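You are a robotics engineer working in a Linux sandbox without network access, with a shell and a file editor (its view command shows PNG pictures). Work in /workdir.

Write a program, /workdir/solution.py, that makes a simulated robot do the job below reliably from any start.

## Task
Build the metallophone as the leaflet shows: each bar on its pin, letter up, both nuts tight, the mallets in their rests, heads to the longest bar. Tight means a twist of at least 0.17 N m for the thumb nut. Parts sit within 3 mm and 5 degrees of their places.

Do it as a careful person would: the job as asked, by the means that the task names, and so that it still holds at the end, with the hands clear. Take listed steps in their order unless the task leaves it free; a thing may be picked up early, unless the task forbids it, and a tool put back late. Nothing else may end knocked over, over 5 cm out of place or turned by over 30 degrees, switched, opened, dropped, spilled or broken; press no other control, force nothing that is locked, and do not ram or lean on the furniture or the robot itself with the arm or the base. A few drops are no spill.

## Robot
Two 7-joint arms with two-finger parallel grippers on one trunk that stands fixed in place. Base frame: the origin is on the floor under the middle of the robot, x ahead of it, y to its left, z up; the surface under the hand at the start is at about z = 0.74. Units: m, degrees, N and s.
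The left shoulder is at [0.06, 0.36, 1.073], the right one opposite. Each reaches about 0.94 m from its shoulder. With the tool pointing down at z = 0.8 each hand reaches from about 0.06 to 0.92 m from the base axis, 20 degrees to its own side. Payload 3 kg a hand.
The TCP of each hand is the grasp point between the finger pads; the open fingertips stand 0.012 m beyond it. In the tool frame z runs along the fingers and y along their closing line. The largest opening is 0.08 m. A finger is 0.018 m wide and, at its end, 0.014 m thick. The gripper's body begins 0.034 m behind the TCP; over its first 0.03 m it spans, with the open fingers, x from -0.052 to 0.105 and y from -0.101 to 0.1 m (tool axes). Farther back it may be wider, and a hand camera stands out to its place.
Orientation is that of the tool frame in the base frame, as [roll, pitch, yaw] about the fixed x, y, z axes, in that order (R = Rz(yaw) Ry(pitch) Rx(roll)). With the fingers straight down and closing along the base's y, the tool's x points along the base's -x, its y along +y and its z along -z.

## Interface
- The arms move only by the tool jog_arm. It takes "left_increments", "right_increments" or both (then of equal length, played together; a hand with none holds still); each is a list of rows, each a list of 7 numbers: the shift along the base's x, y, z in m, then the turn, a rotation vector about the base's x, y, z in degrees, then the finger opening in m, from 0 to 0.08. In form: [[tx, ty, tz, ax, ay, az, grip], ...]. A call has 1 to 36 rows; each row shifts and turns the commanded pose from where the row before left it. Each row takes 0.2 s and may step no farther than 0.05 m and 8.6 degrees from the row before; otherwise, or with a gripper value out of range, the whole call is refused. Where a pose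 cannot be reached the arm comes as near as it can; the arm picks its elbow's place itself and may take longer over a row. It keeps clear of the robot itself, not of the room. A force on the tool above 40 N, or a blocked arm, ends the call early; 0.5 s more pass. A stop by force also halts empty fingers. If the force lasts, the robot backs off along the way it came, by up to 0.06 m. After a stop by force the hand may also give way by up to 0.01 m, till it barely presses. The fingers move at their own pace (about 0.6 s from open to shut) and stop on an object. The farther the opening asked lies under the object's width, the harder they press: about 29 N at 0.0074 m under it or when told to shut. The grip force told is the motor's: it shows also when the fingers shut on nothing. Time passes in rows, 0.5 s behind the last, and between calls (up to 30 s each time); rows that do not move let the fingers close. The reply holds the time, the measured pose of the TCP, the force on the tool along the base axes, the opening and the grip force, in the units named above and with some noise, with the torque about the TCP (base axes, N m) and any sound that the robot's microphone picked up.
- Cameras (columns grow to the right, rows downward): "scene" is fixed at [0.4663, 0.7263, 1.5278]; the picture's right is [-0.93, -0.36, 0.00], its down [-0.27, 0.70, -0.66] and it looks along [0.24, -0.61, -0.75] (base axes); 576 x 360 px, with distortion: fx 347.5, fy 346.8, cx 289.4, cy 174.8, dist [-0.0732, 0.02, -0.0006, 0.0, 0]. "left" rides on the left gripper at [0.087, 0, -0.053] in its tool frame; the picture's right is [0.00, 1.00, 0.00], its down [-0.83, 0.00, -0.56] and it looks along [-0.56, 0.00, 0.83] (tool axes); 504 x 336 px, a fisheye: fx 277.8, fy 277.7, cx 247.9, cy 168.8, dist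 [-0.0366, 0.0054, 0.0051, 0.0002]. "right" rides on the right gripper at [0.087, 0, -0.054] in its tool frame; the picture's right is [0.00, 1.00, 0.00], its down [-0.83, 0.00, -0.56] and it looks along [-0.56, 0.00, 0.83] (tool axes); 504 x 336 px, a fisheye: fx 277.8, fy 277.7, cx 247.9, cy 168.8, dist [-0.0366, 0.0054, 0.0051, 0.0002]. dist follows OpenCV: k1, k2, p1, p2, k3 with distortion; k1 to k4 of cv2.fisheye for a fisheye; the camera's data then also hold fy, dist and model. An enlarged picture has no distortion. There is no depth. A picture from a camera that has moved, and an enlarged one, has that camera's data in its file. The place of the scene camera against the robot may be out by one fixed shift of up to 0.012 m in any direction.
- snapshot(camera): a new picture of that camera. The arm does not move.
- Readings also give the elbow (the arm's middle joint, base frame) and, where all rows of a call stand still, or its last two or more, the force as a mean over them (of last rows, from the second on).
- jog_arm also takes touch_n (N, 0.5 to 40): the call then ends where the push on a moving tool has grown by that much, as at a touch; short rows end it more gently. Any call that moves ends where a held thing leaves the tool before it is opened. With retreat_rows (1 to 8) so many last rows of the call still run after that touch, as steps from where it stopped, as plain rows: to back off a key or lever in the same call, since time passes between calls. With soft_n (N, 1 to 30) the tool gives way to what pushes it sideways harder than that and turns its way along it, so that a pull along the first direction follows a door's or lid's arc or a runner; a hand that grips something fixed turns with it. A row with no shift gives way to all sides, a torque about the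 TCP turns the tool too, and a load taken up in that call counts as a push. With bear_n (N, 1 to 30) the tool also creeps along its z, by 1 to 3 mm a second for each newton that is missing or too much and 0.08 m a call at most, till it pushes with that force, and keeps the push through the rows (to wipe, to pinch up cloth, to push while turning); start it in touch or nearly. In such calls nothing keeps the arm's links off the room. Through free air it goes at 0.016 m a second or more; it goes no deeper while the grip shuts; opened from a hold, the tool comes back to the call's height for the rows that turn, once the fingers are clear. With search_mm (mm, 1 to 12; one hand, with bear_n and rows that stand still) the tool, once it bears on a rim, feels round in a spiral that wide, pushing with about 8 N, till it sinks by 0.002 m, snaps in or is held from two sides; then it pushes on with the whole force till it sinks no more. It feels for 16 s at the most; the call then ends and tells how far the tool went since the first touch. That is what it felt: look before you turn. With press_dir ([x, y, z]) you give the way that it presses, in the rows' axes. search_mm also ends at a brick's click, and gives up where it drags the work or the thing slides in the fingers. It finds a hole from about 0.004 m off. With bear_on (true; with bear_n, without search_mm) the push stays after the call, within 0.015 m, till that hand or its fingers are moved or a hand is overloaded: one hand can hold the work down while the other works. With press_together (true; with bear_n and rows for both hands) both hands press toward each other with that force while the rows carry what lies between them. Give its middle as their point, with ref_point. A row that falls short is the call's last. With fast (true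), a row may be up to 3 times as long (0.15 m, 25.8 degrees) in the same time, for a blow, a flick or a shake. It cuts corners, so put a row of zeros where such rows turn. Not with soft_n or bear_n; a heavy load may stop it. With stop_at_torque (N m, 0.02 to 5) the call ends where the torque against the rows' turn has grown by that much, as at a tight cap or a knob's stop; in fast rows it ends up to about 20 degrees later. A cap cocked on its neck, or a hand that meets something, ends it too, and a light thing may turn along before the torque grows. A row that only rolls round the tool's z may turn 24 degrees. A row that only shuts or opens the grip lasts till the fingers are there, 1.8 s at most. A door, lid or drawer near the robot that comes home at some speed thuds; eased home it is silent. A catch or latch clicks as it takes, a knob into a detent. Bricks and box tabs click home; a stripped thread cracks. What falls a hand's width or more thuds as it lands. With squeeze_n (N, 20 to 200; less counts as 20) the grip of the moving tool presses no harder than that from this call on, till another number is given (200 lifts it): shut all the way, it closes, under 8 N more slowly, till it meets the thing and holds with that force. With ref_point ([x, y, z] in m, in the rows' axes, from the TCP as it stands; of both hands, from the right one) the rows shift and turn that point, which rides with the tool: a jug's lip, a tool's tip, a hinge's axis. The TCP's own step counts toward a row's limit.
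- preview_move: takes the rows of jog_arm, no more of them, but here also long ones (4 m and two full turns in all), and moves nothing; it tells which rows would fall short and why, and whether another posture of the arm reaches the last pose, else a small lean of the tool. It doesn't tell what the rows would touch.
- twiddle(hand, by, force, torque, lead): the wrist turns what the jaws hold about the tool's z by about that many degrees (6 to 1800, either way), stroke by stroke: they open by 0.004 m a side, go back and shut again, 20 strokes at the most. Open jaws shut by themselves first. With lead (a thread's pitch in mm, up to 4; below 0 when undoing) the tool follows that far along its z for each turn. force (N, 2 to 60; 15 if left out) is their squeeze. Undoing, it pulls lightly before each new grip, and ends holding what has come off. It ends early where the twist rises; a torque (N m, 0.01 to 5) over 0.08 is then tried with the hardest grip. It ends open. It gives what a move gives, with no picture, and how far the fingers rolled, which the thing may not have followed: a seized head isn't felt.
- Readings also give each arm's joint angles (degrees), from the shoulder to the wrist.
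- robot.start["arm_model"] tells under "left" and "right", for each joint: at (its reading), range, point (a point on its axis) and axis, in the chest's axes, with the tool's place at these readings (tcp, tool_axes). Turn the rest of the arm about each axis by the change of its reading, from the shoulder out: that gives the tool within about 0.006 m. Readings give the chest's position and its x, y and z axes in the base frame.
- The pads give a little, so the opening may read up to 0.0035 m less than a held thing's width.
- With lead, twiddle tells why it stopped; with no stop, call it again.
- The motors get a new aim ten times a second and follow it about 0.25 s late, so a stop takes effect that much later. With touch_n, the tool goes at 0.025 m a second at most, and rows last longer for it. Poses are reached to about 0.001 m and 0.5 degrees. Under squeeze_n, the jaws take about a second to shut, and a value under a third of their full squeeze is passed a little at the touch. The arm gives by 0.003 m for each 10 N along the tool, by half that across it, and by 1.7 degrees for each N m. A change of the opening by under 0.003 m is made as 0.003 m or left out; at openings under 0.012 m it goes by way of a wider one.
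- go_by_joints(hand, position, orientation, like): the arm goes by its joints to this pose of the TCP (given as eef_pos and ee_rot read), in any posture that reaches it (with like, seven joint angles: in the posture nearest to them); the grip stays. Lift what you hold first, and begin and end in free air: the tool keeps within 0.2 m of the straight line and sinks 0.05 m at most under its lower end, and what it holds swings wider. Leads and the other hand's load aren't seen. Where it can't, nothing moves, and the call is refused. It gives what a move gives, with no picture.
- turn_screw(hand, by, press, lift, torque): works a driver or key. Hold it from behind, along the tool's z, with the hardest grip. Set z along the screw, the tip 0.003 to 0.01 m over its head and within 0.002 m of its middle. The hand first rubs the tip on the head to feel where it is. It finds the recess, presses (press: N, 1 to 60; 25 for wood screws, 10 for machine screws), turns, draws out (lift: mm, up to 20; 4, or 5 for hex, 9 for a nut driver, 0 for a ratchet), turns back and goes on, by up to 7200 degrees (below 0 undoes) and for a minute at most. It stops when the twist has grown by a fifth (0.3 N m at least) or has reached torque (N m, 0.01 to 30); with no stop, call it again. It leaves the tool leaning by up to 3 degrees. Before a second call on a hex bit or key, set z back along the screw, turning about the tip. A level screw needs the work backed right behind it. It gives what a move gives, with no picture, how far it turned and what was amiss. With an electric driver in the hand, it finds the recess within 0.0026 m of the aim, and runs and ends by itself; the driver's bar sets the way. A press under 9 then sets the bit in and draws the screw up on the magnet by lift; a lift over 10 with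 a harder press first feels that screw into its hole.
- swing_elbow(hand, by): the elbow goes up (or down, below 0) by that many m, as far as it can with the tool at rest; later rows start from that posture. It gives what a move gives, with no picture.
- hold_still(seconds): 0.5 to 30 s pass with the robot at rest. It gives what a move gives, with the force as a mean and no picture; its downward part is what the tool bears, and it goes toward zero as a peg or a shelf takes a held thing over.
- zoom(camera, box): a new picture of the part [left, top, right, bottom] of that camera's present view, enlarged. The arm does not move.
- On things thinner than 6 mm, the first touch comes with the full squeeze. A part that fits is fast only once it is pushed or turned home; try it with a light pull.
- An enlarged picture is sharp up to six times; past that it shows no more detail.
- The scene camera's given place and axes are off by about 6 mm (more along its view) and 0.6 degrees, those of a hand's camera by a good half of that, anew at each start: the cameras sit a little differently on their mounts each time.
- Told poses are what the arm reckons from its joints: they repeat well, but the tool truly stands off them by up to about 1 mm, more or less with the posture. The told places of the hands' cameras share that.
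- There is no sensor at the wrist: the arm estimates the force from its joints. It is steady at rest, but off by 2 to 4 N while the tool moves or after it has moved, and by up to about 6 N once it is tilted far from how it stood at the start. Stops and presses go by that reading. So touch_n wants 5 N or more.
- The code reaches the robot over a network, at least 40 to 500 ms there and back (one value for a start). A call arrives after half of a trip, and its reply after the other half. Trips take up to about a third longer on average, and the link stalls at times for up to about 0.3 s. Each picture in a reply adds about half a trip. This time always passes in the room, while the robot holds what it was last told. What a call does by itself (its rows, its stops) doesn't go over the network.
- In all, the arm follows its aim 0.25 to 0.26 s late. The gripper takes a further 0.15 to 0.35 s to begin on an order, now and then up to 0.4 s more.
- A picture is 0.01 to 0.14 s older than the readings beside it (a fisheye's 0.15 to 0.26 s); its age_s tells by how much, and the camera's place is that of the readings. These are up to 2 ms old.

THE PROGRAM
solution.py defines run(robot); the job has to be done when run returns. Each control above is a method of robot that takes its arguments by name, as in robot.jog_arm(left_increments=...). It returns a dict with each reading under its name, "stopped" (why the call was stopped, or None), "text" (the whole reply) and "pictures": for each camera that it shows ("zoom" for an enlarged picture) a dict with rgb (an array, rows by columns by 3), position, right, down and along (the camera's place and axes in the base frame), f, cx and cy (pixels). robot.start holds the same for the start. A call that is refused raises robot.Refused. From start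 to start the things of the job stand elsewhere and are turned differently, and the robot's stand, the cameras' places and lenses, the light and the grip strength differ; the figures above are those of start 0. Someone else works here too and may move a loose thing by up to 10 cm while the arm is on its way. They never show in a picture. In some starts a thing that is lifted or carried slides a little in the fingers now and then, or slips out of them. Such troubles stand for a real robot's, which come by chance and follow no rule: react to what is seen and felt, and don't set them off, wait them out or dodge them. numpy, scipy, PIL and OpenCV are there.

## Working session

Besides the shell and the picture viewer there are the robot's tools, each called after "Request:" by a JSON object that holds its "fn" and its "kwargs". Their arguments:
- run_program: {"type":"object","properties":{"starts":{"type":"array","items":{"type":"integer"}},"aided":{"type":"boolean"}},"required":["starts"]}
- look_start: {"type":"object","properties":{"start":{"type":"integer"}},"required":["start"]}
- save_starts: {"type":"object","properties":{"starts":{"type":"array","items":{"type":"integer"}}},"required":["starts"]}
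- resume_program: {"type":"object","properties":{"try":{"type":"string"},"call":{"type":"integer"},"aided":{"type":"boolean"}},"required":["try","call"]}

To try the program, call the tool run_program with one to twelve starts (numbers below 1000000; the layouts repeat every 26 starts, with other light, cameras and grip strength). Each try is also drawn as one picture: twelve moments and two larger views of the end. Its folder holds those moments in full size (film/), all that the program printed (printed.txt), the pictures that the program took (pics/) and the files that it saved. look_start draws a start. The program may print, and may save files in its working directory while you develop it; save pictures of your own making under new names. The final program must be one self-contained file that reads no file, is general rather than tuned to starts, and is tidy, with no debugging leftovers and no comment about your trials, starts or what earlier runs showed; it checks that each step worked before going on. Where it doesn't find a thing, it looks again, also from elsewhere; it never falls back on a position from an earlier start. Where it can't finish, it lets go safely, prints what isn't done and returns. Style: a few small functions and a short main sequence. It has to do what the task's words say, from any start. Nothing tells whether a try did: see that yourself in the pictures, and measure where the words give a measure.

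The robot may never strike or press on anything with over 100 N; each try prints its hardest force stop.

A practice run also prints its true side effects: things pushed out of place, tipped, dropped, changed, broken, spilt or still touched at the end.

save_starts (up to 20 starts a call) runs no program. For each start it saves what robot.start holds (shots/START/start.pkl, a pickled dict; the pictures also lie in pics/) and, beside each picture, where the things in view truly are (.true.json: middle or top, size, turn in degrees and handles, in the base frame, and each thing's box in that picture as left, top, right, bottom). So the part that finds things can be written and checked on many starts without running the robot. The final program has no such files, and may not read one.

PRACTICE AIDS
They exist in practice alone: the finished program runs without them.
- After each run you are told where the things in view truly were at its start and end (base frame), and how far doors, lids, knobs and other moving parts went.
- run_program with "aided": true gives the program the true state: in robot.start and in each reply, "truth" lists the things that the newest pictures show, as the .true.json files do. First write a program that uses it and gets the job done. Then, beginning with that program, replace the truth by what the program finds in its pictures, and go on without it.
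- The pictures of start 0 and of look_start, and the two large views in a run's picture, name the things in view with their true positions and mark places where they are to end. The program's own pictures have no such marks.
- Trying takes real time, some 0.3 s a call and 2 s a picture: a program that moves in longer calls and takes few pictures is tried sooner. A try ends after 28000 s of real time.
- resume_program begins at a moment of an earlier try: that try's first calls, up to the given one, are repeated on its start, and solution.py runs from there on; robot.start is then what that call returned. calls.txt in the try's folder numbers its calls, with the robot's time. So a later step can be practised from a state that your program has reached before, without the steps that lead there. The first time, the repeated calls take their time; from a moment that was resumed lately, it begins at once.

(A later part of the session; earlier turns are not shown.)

```bash
cd /workdir && cat src/z_dev.py && cat summ.sh && cat res.sh && cat seg.py && cat tmp/ex_stress.py && grep -c "ex_stress\|deliberate" solution.py; diff <(cat src/[a-z]_*.py) solution.py && echo same
```

```text
import os, pickle, time
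_D = dict(t=0, n=0, k=0, truth=[], t0=time.time())
def _fmt(a):
    if isinstance(a, np.ndarray) and a.shape == (4, 4):
        e = Rotation.from_matrix(a[:3, :3]).as_euler("xyz", degrees=True)
        return "[%.1f %.1f %.1f|%.1f %.1f %.1f]" % (*(a[:3, 3] * 1000), *e)
    if isinstance(a, np.ndarray): return "(" + " ".join("%g" % round(float(v), 2) for v in a.ravel()) + ")"
    if isinstance(a, list): return "[" + " ".join(map(_fmt, a)) + "]"
    return str(a)
def log(*a):
    with open("log.txt", "a") as f: f.write("%d t%.0f " % (_D["n"], _D["t"]) + " ".join(map(_fmt, a)) + "\n")
def dbg_err(part, T):
    c = apply(T, (0, 0, dict(bar=3, frame=44.5, rail=16.5, strip=5, nut=6.5, mallet=0)[part.kind] * MM))
    near = [t for t in _D["truth"] if part.kind in t["name"] and "tray" not in t["name"] and (part.kind != "bar" or part.name.split()[0] in t["name"])]
    if not near: return ""
    t = min(near, key=lambda t: np.linalg.norm(c - t["centre"]))
    return "err " + _fmt(((c - t["centre"]) * 1000).round(1)) + " tilt %s" % t.get("tilt")
def dbg_fit(part, views, T, guess, sure, hiders):
    _D["k"] += 1
    log("  fit#%d" % _D["k"], part.name, round(sure, 2), T, "d", (gap(guess, T) / spread(1, 1)).round(1), dbg_err(part, T))
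    ims = []
    for v in views[-2:]:
        im = np.ascontiguousarray(v.lens["rgb"][..., ::-1]).copy()
        pl, out, off, cl, px = find_edges(v, part.model, T, 0.0015, hiders)
        for p, o, c, x in zip(v.pixels(pl), off, cl, px):
            cv2.circle(im, tuple(int(q) for q in np.round(p * 16)), 12, (0, 255, 0) if abs(o) < 2.5e-4 + .6 * x and c > .3 else (255, 0, 255), -1, cv2.LINE_AA, 4)
        ims.append(cv2.copyMakeBorder(im, 0, max(0, 504 - im.shape[0]), 0, max(0, 504 - im.shape[1]), 0)[:504, :504])
    cv2.imwrite("fit%03d.jpg" % _D["k"], np.hstack(ims))
    if _D["truth"]:
        pickle.dump(dict(name=part.name, T=T, guess=guess, hiders=hiders, truth=_D["truth"], views=[({**v.lens, "rgb": cv2.imencode(".png", v.lens["rgb"])[1]}, v.camera.mount, v.camera.cast, v.hand) for v in views]), open("fit%03d.pkl" % _D["k"], "wb"))
class _Spy:
    def __init__(s, r): s.r = r; s.start = r.start; s.Refused = r.Refused
    def __getattr__(s, name):
        def call(**k):
            out = getattr(s.r, name)(**k); _D["n"] += 1; _D["t"] = out.get("time_s", _D["t"])
            if name == "snapshot" and out.get("truth"): _D["truth"] = out["truth"]
            if out.get("stopped"): log("STOP", name, out["stopped"][:90 if "as much as was asked" in out["stopped"] else 300])
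            rest = [l for l in out.get("text", "").split("\n") if not l.startswith(("stops so far", "chest", "left_", "right_", "time_s", "left joints", "right joints", "stopped", "truth")) and l.strip()]
            if rest and name not in ("snapshot", "zoom"): log("TEXT", name, " / ".join(rest)[:500])
            return out
        return call
def dbg_checkpoint(bench, **more):
    state = dict(n=_D["n"], k=_D["k"], more=more, surroundings=bench.surroundings, parts=[(p.pose, p.seated) for p in [bench.frame] + bench.parts],
                 arms=[{**{k: v for k, v in vars(a).items() if k not in ("robot", "camera")}, "cam": vars(a.camera)} for a in bench.arms])
    pickle.dump(state, open("ck%d.pkl" % _D["n"], "wb")); log("CHECKPOINT", _D["n"])
def dbg_restore(robot, path):
    import types
    state = pickle.load(open(path, "rb"))
    bench = _Bench(types.SimpleNamespace(start=pickle.load(open("/workdir/shots/0/start.pkl", "rb"))))
    for a, d in zip(bench.arms, state["arms"]):
        vars(a.camera).update(d.pop("cam")); vars(a).update(d); a.robot = _Spy(robot)
    for p, (p.pose, p.seated) in zip([bench.frame] + bench.parts, state["parts"]): pass
    bench.surroundings = state["surroundings"]; _D.update(n=state["n"], k=state["k"], more=state["more"])
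    return bench
_Bench, _run, _install = Bench, run, install
def install(bench, part):
    if part.seated and "RESUME" in globals(): return
    log("=====", part.name); dbg_checkpoint(bench); _install(bench, part)
_tighten = tighten
def tighten(bench, nut):
    if "RESUME" in globals() and any(p.seated for p in bench.parts[bench.parts.index(nut) + 1:]): return
    _tighten(bench, nut)
_fit_all = fit_all
def fit_all(bench, parts):
    if "RESUME" in globals() and all(p.seated for p in parts): return
    _fit_all(bench, parts)
def run(robot):
    global Bench, survey, bring_frame_near
    if "RESUME" in globals():
        Bench = lambda r: dbg_restore(r, RESUME); survey = bring_frame_near = lambda b: None
    else: Bench = lambda r: _Bench(_Spy(r))
    _run(robot); log("END real", round(time.time() - _D["t0"]))
# usage: sh summ.sh RUN  -> the notable lines of each log
for d in /workdir/runs/$1_*; do echo "## $(basename $d) $(tail -1 $d/log.txt | cut -c1-60) | $(tail -1 $d/printed.txt | cut -c1-100)"; grep -E "MISHAP|left the tool|sound|thud|crack|click|above 40|blocked arm|fell short|falls short" $d/log.txt | cut -c1-150 | head -${2:-12}; done
# usage: sh res.sh run ck  -> solution.py that resumes from that checkpoint
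cd /workdir; sh mk.sh; echo "RESUME='$(ls -d /workdir/runs/$1_* /workdir/runs/$1 2>/dev/null | head -1)/ck$2.pkl'" >> solution.py; [ -n "$3" ] && cat $3 >> solution.py; true
import sys,re,glob
run,key=sys.argv[1],sys.argv[2]; n=int(sys.argv[3]) if len(sys.argv)>3 else 25; skip=int(sys.argv[4]) if len(sys.argv)>4 else 0
L=open(f'/workdir/runs/{run}/log.txt').read().split('\n')
end=[i for i,l in enumerate(L) if key in l][0]; start=max(i for i in range(end) if '=====' in L[i])
S=L[start:end+1]; d=[i for i,l in enumerate(S) if 'DROPPED' in l or 'left the tool' in l]
S=[l for l in S[(d[0] if d else 0):] if not re.search(r'fit#\d+ (frame|pin rail 0.[6-9])|letter| held |align|CHECKP|dev drop',l)]
for l in S[skip:skip+n]:
    l=re.sub(r' t\d+ +',' ',l); l=re.sub(r' d \([^)]*\)','',l); l=re.sub(r'\] \[[^|]*\]$',']',l); l=l.replace('the force on the tool changed by as much as was asked; the','touch').replace('jog_arm stopped in ','').replace('-0.0','0').replace('.0 ',' ')
    print(l[:130])
print('...',len(S))
_carry, _i2, _run2, _S = carry, install, run, dict(done=set())
def carry(arm, part, goal):
    rng = _S["rng"]
    if id(part) not in _S["done"]:
        _S["done"].add(id(part))
        if rng.random() < dict(bar=0.45).get(part.kind, 0.7):
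            start = arm.aim; up = raised(start, TRAVEL - start[2, 3]); far = raised(goal, max(TRAVEL - goal[2, 3], 0))
            lift, across = arm.path(start, up), arm.path(up, far)
            path = lift + across + [far] * 5
            k = rng.integers(1, len(lift) + 2) if rng.random() < 0.5 else rng.integers(len(lift), len(lift) + len(across))
            arm.jog(path[:k]); arm.opening = part.width + 0.004; arm.jog(path[k:k + 3]); arm.grip(0)
            log("DROPPED", part.name, arm.at)
            raise Mishap("dev drop", part)
    _carry(arm, part, goal)
def tighten(bench, nut): pass
def install(bench, part):
    if id(part) in _S.setdefault("lost", set()): return
    try: _i2(bench, part)
    except Unfinished as e:
        log("FAILED", part.name, e); _S["lost"].add(id(part)); clear_hands(bench)
        if part.kind == "rail": raise
def fit_all(bench, parts):
    for p in parts: install(bench, p)
def run(robot):
    _S["rng"] = np.random.default_rng(int(abs(robot.start["left_eef_pos"][0] * 1e5 + robot.start["right_eef_pos"][1] * 1e7)))
    _run2(robot)
0
same
```

Request:
{"fn": "run_program", "kwargs": {"starts": [44,45,46,47,48,49,50,51,52,53,54,55], "aided": true}}

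```text
start 44: the program ran to its end; ended at 1515 s after 705 calls; force stops 0; side effects: none; picture: runs/045_start44/film.png
truly, at the start (base frame, m): metallophone frame middle [0.794, 0.133, 0.784], turned -94.0 degrees; pin rail middle [0.765, 0.488, 0.77], turned 0.0 degrees; keeper strip middle [0.764, -0.224, 0.759], turned -1.0 degrees; red tone bar middle [0.858, -0.115, 0.757], turned -91.0 degrees; orange tone bar middle [0.673, 0.435, 0.757], turned -90.0 degrees; yellow tone bar middle [0.858, 0.377, 0.757], turned -90.0 degrees; green tone bar middle [0.672, -0.17, 0.757], turned -91.0 degrees; teal tone bar middle [0.858, 0.435, 0.757], turned -90.0 degrees; blue tone bar middle [0.673, -0.112, 0.757], turned -91.0 degrees; purple tone bar middle [0.673, 0.377, 0.757], turned -90.0 degrees; white tone bar middle [0.857, -0.173, 0.757], turned -91.0 degrees; mallet middle [0.765, 0.533, 0.758], turned 180.0 degrees; mallet middle [0.763, -0.27, 0.758], turned 179.0 degrees; thumb nut middle [0.608, 0.531, 0.751], turned 180.0 degrees; thumb nut middle [0.587, -0.274, 0.751], turned 113.0 degrees; pin rail tray middle [0.765, 0.453, 0.749], turned -90.0 degrees
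truly, at the end (base frame, m): metallophone frame middle [0.68, 0.132, 0.784], turned -90.0 degrees; pin rail middle [0.752, 0.132, 0.79], turned -90.0 degrees; keeper strip middle [0.753, 0.132, 0.812], turned 90.0 degrees; red tone bar middle [0.71, 0.266, 0.791], turned -90.0 degrees; orange tone bar middle [0.713, 0.228, 0.791], turned -90.0 degrees; yellow tone bar middle [0.715, 0.189, 0.791], turned -90.0 degrees; green tone bar middle [0.717, 0.152, 0.791], turned -91.0 degrees; teal tone bar middle [0.719, 0.114, 0.791], turned -91.0 degrees; blue tone bar middle [0.72, 0.075, 0.791], turned -91.0 degrees; purple tone bar middle [0.722, 0.037, 0.791], turned -90.0 degrees; white tone bar middle [0.723, -0.001, 0.791], turned -90.0 degrees; mallet middle [0.616, 0.131, 0.768], turned -90.0 degrees; mallet middle [0.586, 0.131, 0.768], turned -90.0 degrees; thumb nut middle [0.751, 0.302, 0.823], turned 151.0 degrees; thumb nut middle [0.752, -0.038, 0.823], turned 88.0 degrees; pin rail tray middle [0.765, 0.453, 0.749], turned -90.0 degrees
The metallophone is built.

start 45: the program ran to its end; ended at 1583 s after 728 calls; force stops 0; side effects: none; picture: runs/045_start45/film.png
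truly, at the start (base frame, m): metallophone frame middle [0.736, 0.079, 0.784], turned -84.0 degrees; pin rail middle [0.765, 0.438, 0.77], turned 0.0 degrees; keeper strip middle [0.754, -0.286, 0.759], turned 1.0 degrees; red tone bar middle [0.845, -0.174, 0.757], turned -89.0 degrees; orange tone bar middle [0.672, 0.385, 0.757], turned -90.0 degrees; yellow tone bar middle [0.857, 0.327, 0.757], turned -90.0 degrees; green tone bar middle [0.661, -0.235, 0.757], turned -89.0 degrees; teal tone bar middle [0.857, 0.385, 0.757], turned -90.0 degrees; blue tone bar middle [0.659, -0.177, 0.757], turned -89.0 degrees; purple tone bar middle [0.672, 0.327, 0.757], turned -90.0 degrees; white tone bar middle [0.846, -0.232, 0.757], turned -89.0 degrees; mallet middle [0.765, 0.484, 0.758], turned 180.0 degrees; mallet middle [0.755, -0.332, 0.758], turned -179.0 degrees; thumb nut middle [0.608, 0.481, 0.751], turned -180.0 degrees; thumb nut middle [0.598, -0.332, 0.751], turned -179.0 degrees; keeper tray middle [0.753, -0.251, 0.749], turned -89.0 degrees
truly, at the end (base frame, m): metallophone frame middle [0.679, 0.076, 0.784], turned -90.0 degrees; pin rail middle [0.752, 0.076, 0.79], turned -90.0 degrees; keeper strip middle [0.751, 0.076, 0.812], turned 90.0 degrees; red tone bar middle [0.71, 0.208, 0.791], turned -90.0 degrees; orange tone bar middle [0.714, 0.172, 0.791], turned -90.0 degrees; yellow tone bar middle [0.715, 0.133, 0.791], turned -90.0 degrees; green tone bar middle [0.716, 0.094, 0.791], turned -90.0 degrees; teal tone bar middle [0.719, 0.057, 0.791], turned -90.0 degrees; blue tone bar middle [0.721, 0.019, 0.791], turned -90.0 degrees; purple tone bar middle [0.723, -0.019, 0.791], turned -90.0 degrees; white tone bar middle [0.724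, -0.057, 0.791], turned -90.0 degrees; mallet middle [0.615, 0.076, 0.768], turned -90.0 degrees; mallet middle [0.586, 0.076, 0.768], turned -90.0 degrees; thumb nut middle [0.751, 0.246, 0.823], turned 152.0 degrees; thumb nut middle [0.752, -0.094, 0.823], turned 151.0 degrees; pin rail tray middle [0.765, 0.403, 0.749], turned -90.0 degrees
The metallophone is built.

start 46: the program ran to its end; ended at 1585 s after 785 calls; force stops 0; side effects: none; picture: runs/045_start46/film.png
truly, at the start (base frame, m): metallophone frame middle [0.804, 0.082, 0.784], turned -91.0 degrees; pin rail middle [0.765, 0.438, 0.77], turned 0.0 degrees; keeper strip middle [0.763, -0.274, 0.759], turned 2.0 degrees; red tone bar middle [0.852, -0.16, 0.757], turned -88.0 degrees; orange tone bar middle [0.673, 0.385, 0.757], turned -90.0 degrees; yellow tone bar middle [0.858, 0.327, 0.757], turned -90.0 degrees; green tone bar middle [0.669, -0.224, 0.757], turned -88.0 degrees; teal tone bar middle [0.858, 0.385, 0.757], turned -90.0 degrees; blue tone bar middle [0.667, -0.166, 0.757], turned -88.0 degrees; purple tone bar middle [0.673, 0.327, 0.757], turned -90.0 degrees; white tone bar middle [0.854, -0.218, 0.757], turned -88.0 degrees; mallet middle [0.765, 0.483, 0.758], turned 180.0 degrees; mallet middle [0.765, -0.319, 0.758], turned -178.0 degrees; thumb nut middle [0.608, 0.481, 0.751], turned 180.0 degrees; thumb nut middle [0.608, -0.322, 0.751], turned -178.0 degrees; keeper tray middle [0.762, -0.239, 0.749], turned -88.0 degrees
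truly, at the end (base frame, m): metallophone frame middle [0.68, 0.082, 0.784], turned -90.0 degrees; pin rail middle [0.752, 0.082, 0.79], turned -90.0 degrees; keeper strip middle [0.752, 0.081, 0.812], turned 90.0 degrees; red tone bar middle [0.71, 0.214, 0.791], turned -90.0 degrees; orange tone bar middle [0.714, 0.177, 0.791], turned -90.0 degrees; yellow tone bar middle [0.715, 0.139, 0.791], turned -90.0 degrees; green tone bar middle [0.716, 0.102, 0.791], turned -90.0 degrees; teal tone bar middle [0.718, 0.063, 0.791], turned -90.0 degrees; blue tone bar middle [0.721, 0.026, 0.791], turned -90.0 degrees; purple tone bar middle [0.723, -0.013, 0.791], turned -90.0 degrees; white tone bar middle [0.724, -0.051, 0.791], turned -90.0 degrees; mallet middle [0.616, 0.082, 0.768], turned -90.0 degrees; mallet middle [0.586, 0.081, 0.768], turned -90.0 degrees; thumb nut middle [0.751, 0.252, 0.823], turned 151.0 degrees; thumb nut middle [0.753, -0.088, 0.823], turned 150.0 degrees; pin rail tray middle [0.765, 0.404, 0.749], turned -90.0 degrees
The metallophone is built.

start 47: the program ran to its end; ended at 1694 s after 720 calls; force stops 0; side effects: none; picture: runs/045_start47/film.png
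truly, at the start (base frame, m): metallophone frame middle [0.805, 0.084, 0.784], turned -90.0 degrees; pin rail middle [0.765, 0.438, 0.77], turned 0.0 degrees; keeper strip middle [0.773, -0.272, 0.759], turned 2.0 degrees; red tone bar middle [0.861, -0.158, 0.757], turned -88.0 degrees; orange tone bar middle [0.673, 0.385, 0.757], turned -90.0 degrees; yellow tone bar middle [0.858, 0.327, 0.757], turned -90.0 degrees; green tone bar middle [0.678, -0.223, 0.757], turned -88.0 degrees; teal tone bar middle [0.858, 0.385, 0.757], turned -90.0 degrees; blue tone bar middle [0.676, -0.165, 0.757], turned -88.0 degrees; purple tone bar middle [0.673, 0.327, 0.757], turned -90.0 degrees; white tone bar middle [0.863, -0.216, 0.757], turned -88.0 degrees; mallet middle [0.765, 0.483, 0.758], turned 180.0 degrees; mallet middle [0.775, -0.318, 0.758], turned -178.0 degrees; thumb nut middle [0.608, 0.481, 0.751], turned 180.0 degrees; thumb nut middle [0.618, -0.322, 0.751], turned -178.0 degrees; keeper tray middle [0.771, -0.237, 0.749], turned -88.0 degrees
truly, at the end (base frame, m): metallophone frame middle [0.68, 0.083, 0.784], turned -90.0 degrees; pin rail middle [0.752, 0.083, 0.79], turned -90.0 degrees; keeper strip middle [0.753, 0.083, 0.812], turned 90.0 degrees; red tone bar middle [0.711, 0.217, 0.791], turned -90.0 degrees; orange tone bar middle [0.713, 0.179, 0.791], turned -90.0 degrees; yellow tone bar middle [0.715, 0.14, 0.791], turned -90.0 degrees; green tone bar middle [0.717, 0.103, 0.791], turned -90.0 degrees; teal tone bar middle [0.718, 0.064, 0.791], turned -90.0 degrees; blue tone bar middle [0.721, 0.026, 0.791], turned -91.0 degrees; purple tone bar middle [0.723, -0.012, 0.791], turned -90.0 degrees; white tone bar middle [0.724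, -0.05, 0.791], turned -90.0 degrees; mallet middle [0.616, 0.082, 0.768], turned -89.0 degrees; mallet middle [0.586, 0.082, 0.768], turned -89.0 degrees; thumb nut middle [0.751, 0.253, 0.823], turned 153.0 degrees; thumb nut middle [0.752, -0.087, 0.823], turned 137.0 degrees; pin rail tray middle [0.765, 0.403, 0.749], turned -90.0 degrees
The metallophone is built.

start 48: the program ran to its end; ended at 1561 s after 701 calls; force stops 0; side effects: none; picture: runs/045_start48/film.png
truly, at the start (base frame, m): metallophone frame middle [0.767, 0.074, 0.784], turned -86.0 degrees; pin rail middle [0.765, 0.438, 0.77], turned 0.0 degrees; keeper strip middle [0.755, -0.286, 0.759], turned 1.0 degrees; red tone bar middle [0.846, -0.174, 0.757], turned -89.0 degrees; orange tone bar middle [0.673, 0.385, 0.757], turned -90.0 degrees; yellow tone bar middle [0.858, 0.327, 0.757], turned -90.0 degrees; green tone bar middle [0.662, -0.233, 0.757], turned -89.0 degrees; teal tone bar middle [0.858, 0.385, 0.757], turned -90.0 degrees; blue tone bar middle [0.661, -0.175, 0.757], turned -89.0 degrees; purple tone bar middle [0.673, 0.327, 0.757], turned -90.0 degrees; white tone bar middle [0.847, -0.232, 0.757], turned -89.0 degrees; mallet middle [0.765, 0.483, 0.758], turned 180.0 degrees; mallet middle [0.755, -0.331, 0.758], turned -179.0 degrees; thumb nut middle [0.608, 0.481, 0.751], turned 180.0 degrees; thumb nut middle [0.598, -0.33, 0.751], turned -179.0 degrees; keeper tray middle [0.754, -0.251, 0.749], turned -89.0 degrees
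truly, at the end (base frame, m): metallophone frame middle [0.68, 0.076, 0.784], turned -90.0 degrees; pin rail middle [0.752, 0.076, 0.79], turned -90.0 degrees; keeper strip middle [0.753, 0.075, 0.812], turned 90.0 degrees; red tone bar middle [0.711, 0.208, 0.791], turned -90.0 degrees; orange tone bar middle [0.714, 0.172, 0.791], turned -90.0 degrees; yellow tone bar middle [0.716, 0.133, 0.791], turned -90.0 degrees; green tone bar middle [0.717, 0.095, 0.791], turned -91.0 degrees; teal tone bar middle [0.719, 0.056, 0.791], turned -90.0 degrees; blue tone bar middle [0.721, 0.019, 0.791], turned -91.0 degrees; purple tone bar middle [0.723, -0.019, 0.791], turned -90.0 degrees; white tone bar middle [0.724, -0.057, 0.791], turned -90.0 degrees; mallet middle [0.616, 0.075, 0.768], turned -90.0 degrees; mallet middle [0.586, 0.074, 0.768], turned -90.0 degrees; thumb nut middle [0.752, 0.246, 0.823], turned 152.0 degrees; thumb nut middle [0.753, -0.094, 0.823], turned 149.0 degrees; pin rail tray middle [0.765, 0.403, 0.749], turned -90.0 degrees
The metallophone is built.

start 49: the program ran to its end; ended at 1807 s after 769 calls; force stops 0; side effects: none; picture: runs/045_start49/film.png
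truly, at the start (base frame, m): metallophone frame middle [0.766, 0.012, 0.784], turned -8.0 degrees; pin rail middle [0.765, 0.388, 0.77], turned 0.0 degrees; keeper strip middle [0.753, -0.329, 0.759], turned -6.0 degrees; red tone bar middle [0.856, -0.228, 0.757], turned -96.0 degrees; orange tone bar middle [0.673, 0.335, 0.757], turned -90.0 degrees; yellow tone bar middle [0.858, 0.277, 0.757], turned -90.0 degrees; green tone bar middle [0.666, -0.268, 0.757], turned -96.0 degrees; teal tone bar middle [0.858, 0.335, 0.757], turned -90.0 degrees; blue tone bar middle [0.672, -0.21, 0.757], turned -96.0 degrees; purple tone bar middle [0.673, 0.277, 0.757], turned -90.0 degrees; white tone bar middle [0.85, -0.286, 0.757], turned -96.0 degrees; mallet middle [0.765, 0.433, 0.758], turned 180.0 degrees; mallet middle [0.748, -0.375, 0.758], turned 174.0 degrees; thumb nut middle [0.608, 0.431, 0.751], turned 180.0 degrees; thumb nut middle [0.592, -0.357, 0.751], turned 174.0 degrees; pin rail tray middle [0.765, 0.353, 0.749], turned -90.0 degrees
truly, at the end (base frame, m): metallophone frame middle [0.678, 0.032, 0.784], turned -90.0 degrees; pin rail middle [0.75, 0.032, 0.79], turned 90.0 degrees; keeper strip middle [0.75, 0.031, 0.812], turned 90.0 degrees; red tone bar middle [0.71, 0.166, 0.791], turned -90.0 degrees; orange tone bar middle [0.712, 0.128, 0.791], turned -90.0 degrees; yellow tone bar middle [0.714, 0.088, 0.791], turned -90.0 degrees; green tone bar middle [0.716, 0.052, 0.791], turned -91.0 degrees; teal tone bar middle [0.717, 0.013, 0.791], turned -90.0 degrees; blue tone bar middle [0.719, -0.024, 0.791], turned -91.0 degrees; purple tone bar middle [0.721, -0.063, 0.791], turned -90.0 degrees; white tone bar middle [0.722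, -0.101, 0.791], turned -91.0 degrees; mallet middle [0.614, 0.032, 0.768], turned -90.0 degrees; mallet middle [0.584, 0.032, 0.768], turned -90.0 degrees; thumb nut middle [0.751, 0.202, 0.823], turned 53.0 degrees; thumb nut middle [0.75, -0.138, 0.823], turned 144.0 degrees; pin rail tray middle [0.768, 0.352, 0.749], turned -90.0 degrees
The metallophone is built.

start 50: the program ran to its end; ended at 1792 s after 753 calls; force stops 0; side effects: none; picture: runs/045_start50/film.png
truly, at the start (base frame, m): metallophone frame middle [0.774, -0.041, 0.784], turned -180.0 degrees; pin rail middle [0.765, 0.388, 0.77], turned 0.0 degrees; keeper strip middle [0.748, -0.338, 0.759], turned 1.0 degrees; red tone bar middle [0.839, -0.225, 0.757], turned -89.0 degrees; orange tone bar middle [0.672, 0.335, 0.757], turned -90.0 degrees; yellow tone bar middle [0.857, 0.277, 0.757], turned -90.0 degrees; green tone bar middle [0.655, -0.286, 0.757], turned -89.0 degrees; teal tone bar middle [0.857, 0.335, 0.757], turned -90.0 degrees; blue tone bar middle [0.654, -0.228, 0.757], turned -89.0 degrees; purple tone bar middle [0.672, 0.277, 0.757], turned -90.0 degrees; white tone bar middle [0.84, -0.283, 0.757], turned -89.0 degrees; mallet middle [0.765, 0.434, 0.758], turned 180.0 degrees; mallet middle [0.749, -0.383, 0.758], turned -179.0 degrees; thumb nut middle [0.608, 0.431, 0.751], turned -180.0 degrees; thumb nut middle [0.592, -0.383, 0.751], turned -179.0 degrees; keeper tray middle [0.748, -0.303, 0.749], turned -89.0 degrees
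truly, at the end (base frame, m): metallophone frame middle [0.683, 0.022, 0.784], turned -90.0 degrees; pin rail middle [0.755, 0.023, 0.79], turned 90.0 degrees; keeper strip middle [0.756, 0.022, 0.812], turned 90.0 degrees; red tone bar middle [0.715, 0.155, 0.791], turned -90.0 degrees; orange tone bar middle [0.717, 0.117, 0.791], turned -90.0 degrees; yellow tone bar middle [0.719, 0.081, 0.791], turned -91.0 degrees; green tone bar middle [0.72, 0.043, 0.791], turned -91.0 degrees; teal tone bar middle [0.722, 0.005, 0.791], turned -90.0 degrees; blue tone bar middle [0.724, -0.033, 0.791], turned -91.0 degrees; purple tone bar middle [0.725, -0.071, 0.791], turned -90.0 degrees; white tone bar middle [0.726, -0.109, 0.791], turned -91.0 degrees; mallet middle [0.619, 0.023, 0.768], turned -90.0 degrees; mallet middle [0.589, 0.021, 0.768], turned -90.0 degrees; thumb nut middle [0.755, 0.192, 0.823], turned 150.0 degrees; thumb nut middle [0.755, -0.148, 0.823], turned 150.0 degrees; pin rail tray middle [0.765, 0.353, 0.749], turned -90.0 degrees
Not done: the mallet can't be made out. Not in place: mallet

start 51: the program ran to its end; ended at 1488 s after 702 calls; force stops 0; side effects: none; picture: runs/045_start51/film.png
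truly, at the start (base frame, m): metallophone frame middle [0.791, 0.076, 0.784], turned -88.0 degrees; pin rail middle [0.765, 0.438, 0.77], turned 0.0 degrees; keeper strip middle [0.77, -0.281, 0.759], turned 1.0 degrees; red tone bar middle [0.86, -0.168, 0.757], turned -89.0 degrees; orange tone bar middle [0.672, 0.385, 0.757], turned -90.0 degrees; yellow tone bar middle [0.857, 0.327, 0.757], turned -90.0 degrees; green tone bar middle [0.676, -0.23, 0.757], turned -89.0 degrees; teal tone bar middle [0.857, 0.385, 0.757], turned -90.0 degrees; blue tone bar middle [0.674, -0.172, 0.757], turned -89.0 degrees; purple tone bar middle [0.672, 0.327, 0.757], turned -90.0 degrees; white tone bar middle [0.861, -0.226, 0.757], turned -89.0 degrees; mallet middle [0.765, 0.484, 0.758], turned 180.0 degrees; mallet middle [0.771, -0.326, 0.758], turned -179.0 degrees; thumb nut middle [0.608, 0.481, 0.751], turned -180.0 degrees; thumb nut middle [0.614, -0.327, 0.751], turned -179.0 degrees; keeper tray middle [0.769, -0.246, 0.749], turned -89.0 degrees
truly, at the end (base frame, m): metallophone frame middle [0.679, 0.079, 0.784], turned -90.0 degrees; pin rail middle [0.751, 0.079, 0.79], turned -90.0 degrees; keeper strip middle [0.751, 0.079, 0.812], turned 90.0 degrees; red tone bar middle [0.709, 0.212, 0.791], turned -90.0 degrees; orange tone bar middle [0.712, 0.175, 0.791], turned -90.0 degrees; yellow tone bar middle [0.715, 0.136, 0.791], turned -90.0 degrees; green tone bar middle [0.715, 0.099, 0.791], turned -90.0 degrees; teal tone bar middle [0.717, 0.061, 0.791], turned -90.0 degrees; blue tone bar middle [0.719, 0.022, 0.791], turned -90.0 degrees; purple tone bar middle [0.722, -0.015, 0.791], turned -90.0 degrees; white tone bar middle [0.722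, -0.054, 0.791], turned -90.0 degrees; mallet middle [0.615, 0.079, 0.768], turned -89.0 degrees; mallet middle [0.585, 0.077, 0.768], turned -89.0 degrees; thumb nut middle [0.75, 0.25, 0.823], turned 150.0 degrees; thumb nut middle [0.751, -0.09, 0.823], turned 148.0 degrees; pin rail tray middle [0.765, 0.403, 0.749], turned -90.0 degrees
The metallophone is built.

start 52: the program ran to its end; ended at 1501 s after 698 calls; force stops 0; side effects: none; picture: runs/045_start52/film.png
truly, at the start (base frame, m): metallophone frame middle [0.755, 0.057, 0.784], turned 177.0 degrees; pin rail middle [0.765, 0.438, 0.77], turned 0.0 degrees; keeper strip middle [0.748, -0.272, 0.759], turned 1.0 degrees; red tone bar middle [0.838, -0.159, 0.757], turned -89.0 degrees; orange tone bar middle [0.673, 0.385, 0.757], turned -90.0 degrees; yellow tone bar middle [0.858, 0.327, 0.757], turned -90.0 degrees; green tone bar middle [0.654, -0.222, 0.757], turned -89.0 degrees; teal tone bar middle [0.858, 0.385, 0.757], turned -90.0 degrees; blue tone bar middle [0.653, -0.164, 0.757], turned -89.0 degrees; purple tone bar middle [0.673, 0.327, 0.757], turned -90.0 degrees; white tone bar middle [0.839, -0.217, 0.757], turned -89.0 degrees; mallet middle [0.765, 0.483, 0.758], turned 180.0 degrees; mallet middle [0.749, -0.318, 0.758], turned -179.0 degrees; thumb nut middle [0.608, 0.481, 0.751], turned 180.0 degrees; thumb nut middle [0.755, -0.22, 0.751], turned -146.0 degrees; keeper tray middle [0.747, -0.237, 0.749], turned -89.0 degrees
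truly, at the end (base frame, m): metallophone frame middle [0.68, 0.084, 0.784], turned -90.0 degrees; pin rail middle [0.752, 0.084, 0.79], turned -90.0 degrees; keeper strip middle [0.752, 0.085, 0.812], turned 90.0 degrees; red tone bar middle [0.71, 0.217, 0.791], turned -90.0 degrees; orange tone bar middle [0.713, 0.179, 0.791], turned -90.0 degrees; yellow tone bar middle [0.715, 0.141, 0.791], turned -90.0 degrees; green tone bar middle [0.717, 0.104, 0.791], turned -90.0 degrees; teal tone bar middle [0.719, 0.064, 0.791], turned -90.0 degrees; blue tone bar middle [0.721, 0.027, 0.791], turned -90.0 degrees; purple tone bar middle [0.723, -0.011, 0.791], turned -90.0 degrees; white tone bar middle [0.723, -0.049, 0.791], turned -90.0 degrees; mallet middle [0.616, 0.084, 0.768], turned -89.0 degrees; mallet middle [0.586, 0.084, 0.768], turned -90.0 degrees; thumb nut middle [0.751, 0.254, 0.823], turned 153.0 degrees; thumb nut middle [0.753, -0.086, 0.823], turned -175.0 degrees; pin rail tray middle [0.765, 0.403, 0.749], turned -90.0 degrees
The metallophone is built.

start 53: the program ran to its end; ended at 1590 s after 682 calls; force stops 0; side effects: none; picture: runs/045_start53/film.png
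truly, at the start (base frame, m): metallophone frame middle [0.74, -0.008, 0.784], turned 175.0 degrees; pin rail middle [0.765, 0.338, 0.77], turned 0.0 degrees; keeper strip middle [0.755, -0.364, 0.759], turned 0.0 degrees; red tone bar middle [0.847, -0.253, 0.757], turned -90.0 degrees; orange tone bar middle [0.673, 0.285, 0.757], turned -90.0 degrees; yellow tone bar middle [0.858, 0.227, 0.757], turned -90.0 degrees; green tone bar middle [0.662, -0.311, 0.757], turned -90.0 degrees; teal tone bar middle [0.858, 0.285, 0.757], turned -90.0 degrees; blue tone bar middle [0.662, -0.253, 0.757], turned -90.0 degrees; purple tone bar middle [0.673, 0.227, 0.757], turned -90.0 degrees; white tone bar middle [0.847, -0.311, 0.757], turned -90.0 degrees; mallet middle [0.765, 0.383, 0.758], turned 180.0 degrees; mallet middle [0.755, -0.409, 0.758], turned -180.0 degrees; thumb nut middle [0.608, 0.381, 0.751], turned 180.0 degrees; thumb nut middle [0.598, -0.407, 0.751], turned -180.0 degrees; pin rail tray middle [0.765, 0.303, 0.749], turned -90.0 degrees
truly, at the end (base frame, m): metallophone frame middle [0.679, -0.015, 0.784], turned -90.0 degrees; pin rail middle [0.751, -0.014, 0.79], turned -90.0 degrees; keeper strip middle [0.752, -0.015, 0.812], turned 90.0 degrees; red tone bar middle [0.71, 0.119, 0.791], turned -89.0 degrees; orange tone bar middle [0.713, 0.08, 0.791], turned -88.0 degrees; yellow tone bar middle [0.715, 0.042, 0.791], turned -89.0 degrees; green tone bar middle [0.716, 0.006, 0.791], turned -91.0 degrees; teal tone bar middle [0.719, -0.034, 0.791], turned -89.0 degrees; blue tone bar middle [0.721, -0.071, 0.791], turned -90.0 degrees; purple tone bar middle [0.723, -0.108, 0.791], turned -90.0 degrees; white tone bar middle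 [0.724, -0.147, 0.791], turned -90.0 degrees; mallet middle [0.614, -0.015, 0.768], turned -90.0 degrees; mallet middle [0.585, -0.017, 0.768], turned -90.0 degrees; thumb nut middle [0.75, 0.156, 0.823], turned 156.0 degrees; thumb nut middle [0.752, -0.184, 0.823], turned 150.0 degrees; keeper tray middle [0.755, -0.329, 0.749], turned -90.0 degrees
The metallophone is built.

start 54: the program ran to its end; ended at 1452 s after 649 calls; force stops 0; side effects: none; picture: runs/045_start54/film.png
truly, at the start (base frame, m): metallophone frame middle [0.758, 0.021, 0.784], turned -167.0 degrees; pin rail middle [0.765, 0.388, 0.77], turned 0.0 degrees; keeper strip middle [0.76, -0.329, 0.759], turned 1.0 degrees; red tone bar middle [0.851, -0.216, 0.757], turned -89.0 degrees; orange tone bar middle [0.673, 0.335, 0.757], turned -90.0 degrees; yellow tone bar middle [0.858, 0.277, 0.757], turned -90.0 degrees; green tone bar middle [0.667, -0.277, 0.757], turned -89.0 degrees; teal tone bar middle [0.858, 0.335, 0.757], turned -90.0 degrees; blue tone bar middle [0.665, -0.219, 0.757], turned -89.0 degrees; purple tone bar middle [0.673, 0.277, 0.757], turned -90.0 degrees; white tone bar middle [0.852, -0.274, 0.757], turned -89.0 degrees; mallet middle [0.765, 0.433, 0.758], turned 180.0 degrees; mallet middle [0.761, -0.374, 0.758], turned -179.0 degrees; thumb nut middle [0.608, 0.431, 0.751], turned 180.0 degrees; thumb nut middle [0.604, -0.374, 0.751], turned -179.0 degrees; keeper tray middle [0.76, -0.294, 0.749], turned -89.0 degrees
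truly, at the end (base frame, m): metallophone frame middle [0.679, 0.028, 0.784], turned -90.0 degrees; pin rail middle [0.751, 0.029, 0.79], turned 90.0 degrees; keeper strip middle [0.751, 0.027, 0.812], turned 90.0 degrees; red tone bar middle [0.71, 0.162, 0.791], turned -89.0 degrees; orange tone bar middle [0.712, 0.123, 0.791], turned -90.0 degrees; yellow tone bar middle [0.714, 0.086, 0.791], turned -90.0 degrees; green tone bar middle [0.716, 0.047, 0.791], turned -90.0 degrees; teal tone bar middle [0.717, 0.009, 0.791], turned -90.0 degrees; blue tone bar middle [0.719, -0.027, 0.791], turned -91.0 degrees; purple tone bar middle [0.721, -0.067, 0.791], turned -90.0 degrees; white tone bar middle [0.722, -0.104, 0.791], turned -90.0 degrees; mallet middle [0.615, 0.028, 0.768], turned -90.0 degrees; mallet middle [0.585, 0.026, 0.768], turned -90.0 degrees; thumb nut middle [0.751, 0.198, 0.823], turned 152.0 degrees; thumb nut middle [0.75, -0.142, 0.823], turned 148.0 degrees; pin rail tray middle [0.765, 0.353, 0.749], turned -90.0 degrees
The metallophone is built.

start 55: the program ran to its end; ended at 1595 s after 698 calls; force stops 0; side effects: none; picture: runs/045_start55/film.png
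truly, at the start (base frame, m): metallophone frame middle [0.76, 0.135, 0.784], turned -171.0 degrees; pin rail middle [0.765, 0.488, 0.77], turned 0.0 degrees; keeper strip middle [0.751, -0.232, 0.759], turned -4.0 degrees; red tone bar middle [0.85, -0.127, 0.757], turned -94.0 degrees; orange tone bar middle [0.673, 0.435, 0.757], turned -90.0 degrees; yellow tone bar middle [0.858, 0.377, 0.757], turned -90.0 degrees; green tone bar middle [0.662, -0.173, 0.757], turned -94.0 degrees; teal tone bar middle [0.858, 0.435, 0.757], turned -90.0 degrees; blue tone bar middle [0.665, -0.115, 0.757], turned -94.0 degrees; purple tone bar middle [0.673, 0.377, 0.757], turned -90.0 degrees; white tone bar middle [0.846, -0.185, 0.757], turned -94.0 degrees; mallet middle [0.765, 0.533, 0.758], turned 180.0 degrees; mallet middle [0.747, -0.277, 0.758], turned 176.0 degrees; thumb nut middle [0.608, 0.531, 0.751], turned 180.0 degrees; thumb nut middle [0.58, -0.118, 0.751], turned -152.0 degrees; keeper tray middle [0.752, -0.197, 0.749], turned -94.0 degrees
truly, at the end (base frame, m): metallophone frame middle [0.681, 0.13, 0.784], turned -90.0 degrees; pin rail middle [0.753, 0.129, 0.79], turned -90.0 degrees; keeper strip middle [0.754, 0.129, 0.812], turned 90.0 degrees; red tone bar middle [0.712, 0.262, 0.791], turned -90.0 degrees; orange tone bar middle [0.715, 0.225, 0.791], turned -90.0 degrees; yellow tone bar middle [0.717, 0.186, 0.791], turned -91.0 degrees; green tone bar middle [0.718, 0.149, 0.791], turned -90.0 degrees; teal tone bar middle [0.72, 0.11, 0.791], turned -90.0 degrees; blue tone bar middle [0.722, 0.073, 0.791], turned -91.0 degrees; purple tone bar middle [0.723, 0.035, 0.791], turned -90.0 degrees; white tone bar middle [0.724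, -0.003, 0.791], turned -91.0 degrees; mallet middle [0.617, 0.131, 0.768], turned -90.0 degrees; mallet middle [0.586, 0.13, 0.768], turned -90.0 degrees; thumb nut middle [0.753, 0.3, 0.823], turned 149.0 degrees; thumb nut middle [0.752, -0.04, 0.823], turned 171.0 degrees; pin rail tray middle [0.765, 0.453, 0.749], turned -90.0 degrees
The metallophone is built.
```

```bash
cd /workdir && sh summ.sh 045 8 && awk '/===== mallet/{c++} c>=2' runs/045_start50/log.txt | cut -c1-190 | head -70
```

```text
## 045_start44 705 t1515 END real 1838 | The metallophone is built.
## 045_start45 728 t1583 END real 1861 | The metallophone is built.
239 t444 STOP jog_arm stopped in row 5 (right hand): the held thing left the tool; the commanded pose is now the measured one
239 t444 TEXT jog_arm heard: thud
239 t444 MISHAP green bar the hand didn't get there
## 045_start46 785 t1585 END real 1948 | The metallophone is built.
443 t765 MISHAP keeper strip it isn't where it was
458 t788 MISHAP keeper strip it isn't where it was
## 045_start47 720 t1694 END real 1933 | The metallophone is built.
## 045_start48 701 t1561 END real 1824 | The metallophone is built.
## 045_start49 769 t1807 END real 1944 | The metallophone is built.
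304 t634 STOP jog_arm stopped in row 4 (left hand): the held thing left the tool; the commanded pose is now the measured one
304 t634 MISHAP purple bar the hand didn't get there
463 t964 STOP jog_arm stopped in row 5 (left hand): the held thing left the tool; the commanded pose is now the measured one
463 t964 TEXT jog_arm heard: thud
463 t964 MISHAP thumb nut the hand didn't get there
480 t991 MISHAP thumb nut the fingers met something
498 t1021 MISHAP thumb nut the fingers met something
## 045_start50 753 t1792 END real 1998 | Not done: the mallet can't be made out. Not in place: mallet
## 045_start51 702 t1488 END real 1784 | The metallophone is built.
## 045_start52 698 t1501 END real 1837 | The metallophone is built.
## 045_start53 682 t1590 END real 1865 | The metallophone is built.
511 t1171 MISHAP thumb nut it isn't where it was
## 045_start54 649 t1452 END real 1640 | The metallophone is built.
## 045_start55 698 t1595 END real 1858 | The metallophone is built.
660 t1577 ===== mallet
660 t1577 CHECKPOINT 660
660 t1577 choose mallet 133 right [30.0 0.0 9.7|0.0 12.0 180.0] [589.0 22.0 767.0|0.0 -0.0 90.1] [-15.6 16.4 -2.2 104.6 0.8 58.6 -18.3]
668 t1599   fit#182 mallet 0.67 [749.5 -382.6 751.0|-0.0 -0.7 1.2] d (-0.7 2.1 -4.4 -0 -0.7 0.1) err (0.5 0.4 -7) tilt 9
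671 t1607   fit#183 mallet 0.55 [749.6 -382.2 750.4|-0.0 -0.9 1.1] d (0 0.4 -0.7 -0 -0.2 -0.1) err (0.6 0.8 -7.6) tilt 9
674 t1615 gripped 0.0069 [32.1 0.0 -4.1|0.1 11.2 179.8] (-0.8 -0.1 0.9 0.1 0.1 0.2) (-0.4 0.8 4.1)
680 t1625   fit#184 mallet 0.83 [589.4 21.6 793.7|0.1 0.6 90.2] d (-0 -0.5 -1 0 0.6 0.1) err (0.4 0.6 -9.3) tilt 10
680 t1625 held [32.4 0.5 -5.0|0.0 12.6 -179.9]
680 t1625   fit#185 frame 0.74 [683.0 23.2 740.4|0.0 0.0 -89.4] d (-1 -1 1.4 0 -0 0.5) err (-0.1 1.2 0.9) tilt 0
680 t1625 align 2.13 (-0.62 -1.49 25.39 0.11 0.57 -0.37)
683 t1629   fit#186 mallet 0.89 [587.9 22.3 781.8|-0.2 0.2 90.7] d (-0 0 -0.4 -0 0 -0.1) err (-0.1 0.3 -9.2) tilt 9
683 t1629 held [32.4 0.5 -5.4|0.0 12.6 -180.0]
683 t1629   fit#187 frame 0.73 [682.7 23.1 740.4|0.0 0.0 -89.2] d (0.1 -0.2 0.1 -0 -0 0.2) err (-0.3 1.1 0.9) tilt 0
683 t1629 align 0.52 (0.4 -0.24 13.35 -0.19 0.18 -0.07)
687 t1635   fit#188 mallet 0.91 [587.7 21.5 772.7|0.3 -0.1 90.7] d (0 -0 0.3 -0 -0 0) err (0.7 0.5 -9.3) tilt 10
687 t1635 held [32.4 0.5 -5.1|0.0 12.5 -179.9]
687 t1635 lowered 4.0 (-0.36 0.03 4.32 0.3 -0.07 -0.03) (0.2 1.7 1.4)
696 t1648   fit#189 frame 0.47 [685.6 22.0 739.0|0.0 0.0 -89.7] d (1.2 2.9 -1.5 -0 -0 -0.4) err (2.6 0 -0.5) tilt 0
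696 t1648   fit#190 mallet 0.46 [590.0 20.5 765.2|-0.0 -0.2 89.6] d (-1.4 -2.2 -3.2 -0 -0.2 -1.2) err (1 -0.5 -2.8) tilt 9
700 t1658   round 0.64 [514.9 122.1 761.5|0.0 -1.0 2.5] err (-74.1 101.1 -6.5) tilt 9
700 t1658   round 0.55 [470.2 146.4 748.3|0.0 -2.3 -6.8] err (-118.8 125.4 -19.7) tilt 9
718 t1712   round 1.03 [595.4 22.6 759.0|-0.0 0.6 90.1] err (6.4 1.6 -9) tilt 9
718 t1712   round 0.99 [595.2 22.7 759.2|-0.0 0.5 90.1] err (6.2 1.7 -8.8) tilt 9
722 t1720   round 0.99 [596.5 23.0 756.6|0.0 0.8 89.8] err (7.5 2 -11.4) tilt 9
722 t1720   round 0.87 [596.3 23.0 757.1|0.0 1.2 89.7] err (7.3 2 -10.9) tilt 9
722 t1720 recognise mallet 1.03 [595.4 22.6 759.0|-0.0 0.6 90.1] err (6.4 1.6 -9) tilt 9
728 t1729   fit#191 frame 0.52 [685.8 24.3 739.6|-0.0 0.0 -89.4] d (-2.3 0.1 0.7 -0 -0 0.3) err (2.8 2.3 0.1) tilt 0
728 t1729   fit#192 mallet 0.46 [591.3 22.6 764.8|-0.0 1.1 89.1] d (-0 4.1 5.8 -0 0.6 -1) err (2.3 1.6 -3.2) tilt 9
732 t1742   round 0.98 [594.9 21.8 759.2|-0.0 -0.2 90.7] err (5.9 0.8 -8.8) tilt 9
732 t1742   round 0.87 [594.8 21.6 759.4|0.0 -0.0 90.6] err (5.8 0.6 -8.6) tilt 9
732 t1742 recognise mallet 0.98 [594.9 21.8 759.2|-0.0 -0.2 90.7] err (5.9 0.8 -8.8) tilt 9
738 t1750   fit#193 frame 0.48 [685.9 24.1 739.8|-0.0 -0.0 -89.3] d (0.2 0.1 0.2 -0 -0 0.1) err (2.9 2.1 0.3) tilt 0
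738 t1750   fit#194 mallet 0.47 [593.3 22.3 761.6|0.0 -1.0 90.2] d (0.5 1.5 2.4 -0 -0.9 -0.5) err (4.3 1.3 -6.4) tilt 9
742 t1763   round 0.96 [595.4 22.5 757.9|0.0 0.8 89.9] err (6.4 1.5 -10.1) tilt 9
742 t1763   round 0.82 [595.1 22.4 758.4|0.0 0.8 89.9] err (6.1 1.4 -9.6) tilt 9
742 t1763 recognise mallet 0.96 [595.4 22.5 757.9|0.0 0.8 89.9] err (6.4 1.5 -10.1) tilt 9
748 t1771   fit#195 frame 0.5 [685.8 24.2 739.6|-0.0 -0.0 -89.4] d (-0.1 -0.1 -0.2 -0 -0 -0.1) err (2.8 2.2 0.1) tilt 0
748 t1771   fit#196 mallet 0.41 [594.9 22.3 756.7|0.0 -0.0 90.4] d (-0.2 0.5 -1.3 0 -0.8 0.5) err (5.9 1.3 -11.3) tilt 9
752 t1783   round 0.96 [595.2 22.1 758.3|0.0 0.6 90.0] err (6.2 1.1 -9.7) tilt 9
752 t1783   round 0.87 [595.0 22.1 758.6|0.0 0.7 90.0] err (6 1.1 -9.4) tilt 9
752 t1783 recognise mallet 0.96 [595.2 22.1 758.3|0.0 0.6 90.0] err (6.2 1.1 -9.7) tilt 9
753 t1792 END real 1998
```

```bash
cd /workdir && grep -h "fit#.* mallet" runs/045_start51/log.txt runs/045_start50/log.txt | cut -c1-160 | head -24; python3 -c "
import cv2,numpy as np
a=[cv2.imread('runs/045_start50/fit%03d.jpg'%k) for k in (189,190)]
cv2.imwrite('tmp/m.png',np.vstack(a))"
```

```text
622 t1353   fit#166 mallet 0.9 [764.7 483.7 757.0|0.0 -0.5 0.3] d (-0.1 -0.3 1.7 0 -0.9 -0.1) err (-0.3 -0.3 -1) tilt 9
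625 t1359   fit#167 mallet 0.88 [764.8 483.7 757.0|0.0 -0.4 0.3] d (0.1 -0 0 0 0 0) err (-0.2 -0.3 -1) tilt 9
634 t1374   fit#168 mallet 0.96 [614.3 79.8 795.7|0.1 0.0 89.8] d (-0 -0.1 -0 -0 0 0.1) err (0.3 -0.2 -1.3) tilt 8
637 t1377   fit#170 mallet 0.92 [615.7 78.4 781.5|0.1 0.0 90.8] d (-0 -0.2 -0.1 -0 0 0) err (0.7 0.4 -1.5) tilt 8
641 t1380   fit#172 mallet 0.98 [615.9 79.6 781.3|0.1 0.0 90.9] d (-0 -0.1 0 0 0 0.1) err (-0.1 0.6 -0.7) tilt 8
645 t1385   fit#174 mallet 1.0 [615.2 79.5 770.7|0.1 0.1 91.0] d (-0.1 -0.1 -0.3 0 0.1 0.1) err (0.2 0.5 -1.3) tilt 8
654 t1396   fit#176 mallet 0.68 [615.9 79.8 766.5|0.0 0.2 90.8] d (0.6 -0.5 -0.6 0 0.2 -0) err (0.9 0.8 -1.5) tilt 9
662 t1414   fit#177 mallet 0.81 [770.7 -327.1 756.4|-0.0 0.2 0.9] d (2 0.6 1.1 0 0 -0.1) err (-0.3 -1.1 -1.6) tilt 9
665 t1420   fit#178 mallet 0.72 [770.6 -327.0 756.6|-0.0 0.1 0.9] d (-0.1 0.1 0.2 -0 -0.1 0) err (-0.4 -1 -1.4) tilt 9
674 t1436   fit#179 mallet 0.98 [585.0 79.4 795.0|-0.1 -0.0 90.0] d (0 0.3 -0.1 0 -0 -0.2) err (-1 0.4 -2) tilt 9
677 t1438   fit#181 mallet 1.0 [583.9 77.7 781.0|-0.0 0.1 89.9] d (0 0.1 -0 0 -0 -0.1) err (-1.1 -0.3 -2) tilt 9
681 t1442   fit#183 mallet 0.99 [583.9 78.1 781.7|-0.1 0.1 90.3] d (0 0 -0 0 -0 -0) err (-0.1 0.1 -1.3) tilt 9
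685 t1446   fit#185 mallet 0.97 [584.3 77.7 772.1|-0.1 -0.0 90.4] d (0 -0.1 0.1 0 0 0) err (-0.7 -0.3 -1.9) tilt 9
694 t1458   fit#187 mallet 0.83 [584.0 76.6 766.9|-0.0 -0.1 90.4] d (-1.3 -0.1 -0.8 -0 -0.1 0.2) err (-1 -0.4 -1.1) tilt 9
701 t1475   fit#189 mallet 0.71 [615.8 79.8 766.4|0.0 0.0 90.7] d (0 -0.2 0.2 -0 -0.1 -0.1) err (0.8 0.8 -1.6) tilt 9
628 t1530   fit#171 mallet 0.82 [764.2 434.0 758.3|0.0 -0.3 -0.3] d (-0.4 1.3 3.1 0 -0.6 0) err (-0.8 -0 0.3) tilt 9
631 t1536   fit#172 mallet 0.83 [764.3 433.9 758.3|0.0 -0.3 -0.3] d (0.1 -0 0 0 0.1 0.1) err (-0.7 -0.1 0.3) tilt 9
640 t1552   fit#173 mallet 0.94 [618.0 22.5 791.9|0.3 0.1 90.0] d (-0 0.3 -0 -0 0 0) err (0 -0.5 -0.1) tilt 9
643 t1556   fit#175 mallet 0.84 [618.8 21.9 781.9|0.2 0.1 89.9] d (0 0.2 0 0 -0 -0.1) err (-0.2 -1.1 -0.1) tilt 9
647 t1560   fit#177 mallet 1.0 [619.5 23.1 782.4|0.2 0.1 90.4] d (0 0.2 -0 0 0 -0) err (-0.5 -0.9 0.4) tilt 9
651 t1565   fit#179 mallet 1.0 [619.5 22.7 772.0|0.1 -0.1 90.7] d (0 0 -0 -0 -0 -0.1) err (-0.5 -0.3 0) tilt 10
660 t1577   fit#181 mallet 0.6 [618.7 23.2 767.1|0.0 -0.2 89.9] d (0.9 1 -0.9 0 -0.2 -0.7) err (-0.3 0.2 -0.9) tilt 9
668 t1599   fit#182 mallet 0.67 [749.5 -382.6 751.0|-0.0 -0.7 1.2] d (-0.7 2.1 -4.4 -0 -0.7 0.1) err (0.5 0.4 -7) tilt 9
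671 t1607   fit#183 mallet 0.55 [749.6 -382.2 750.4|-0.0 -0.9 1.1] d (0 0.4 -0.7 -0 -0.2 -0.1) err (0.6 0.8 -7.6) tilt 9
```

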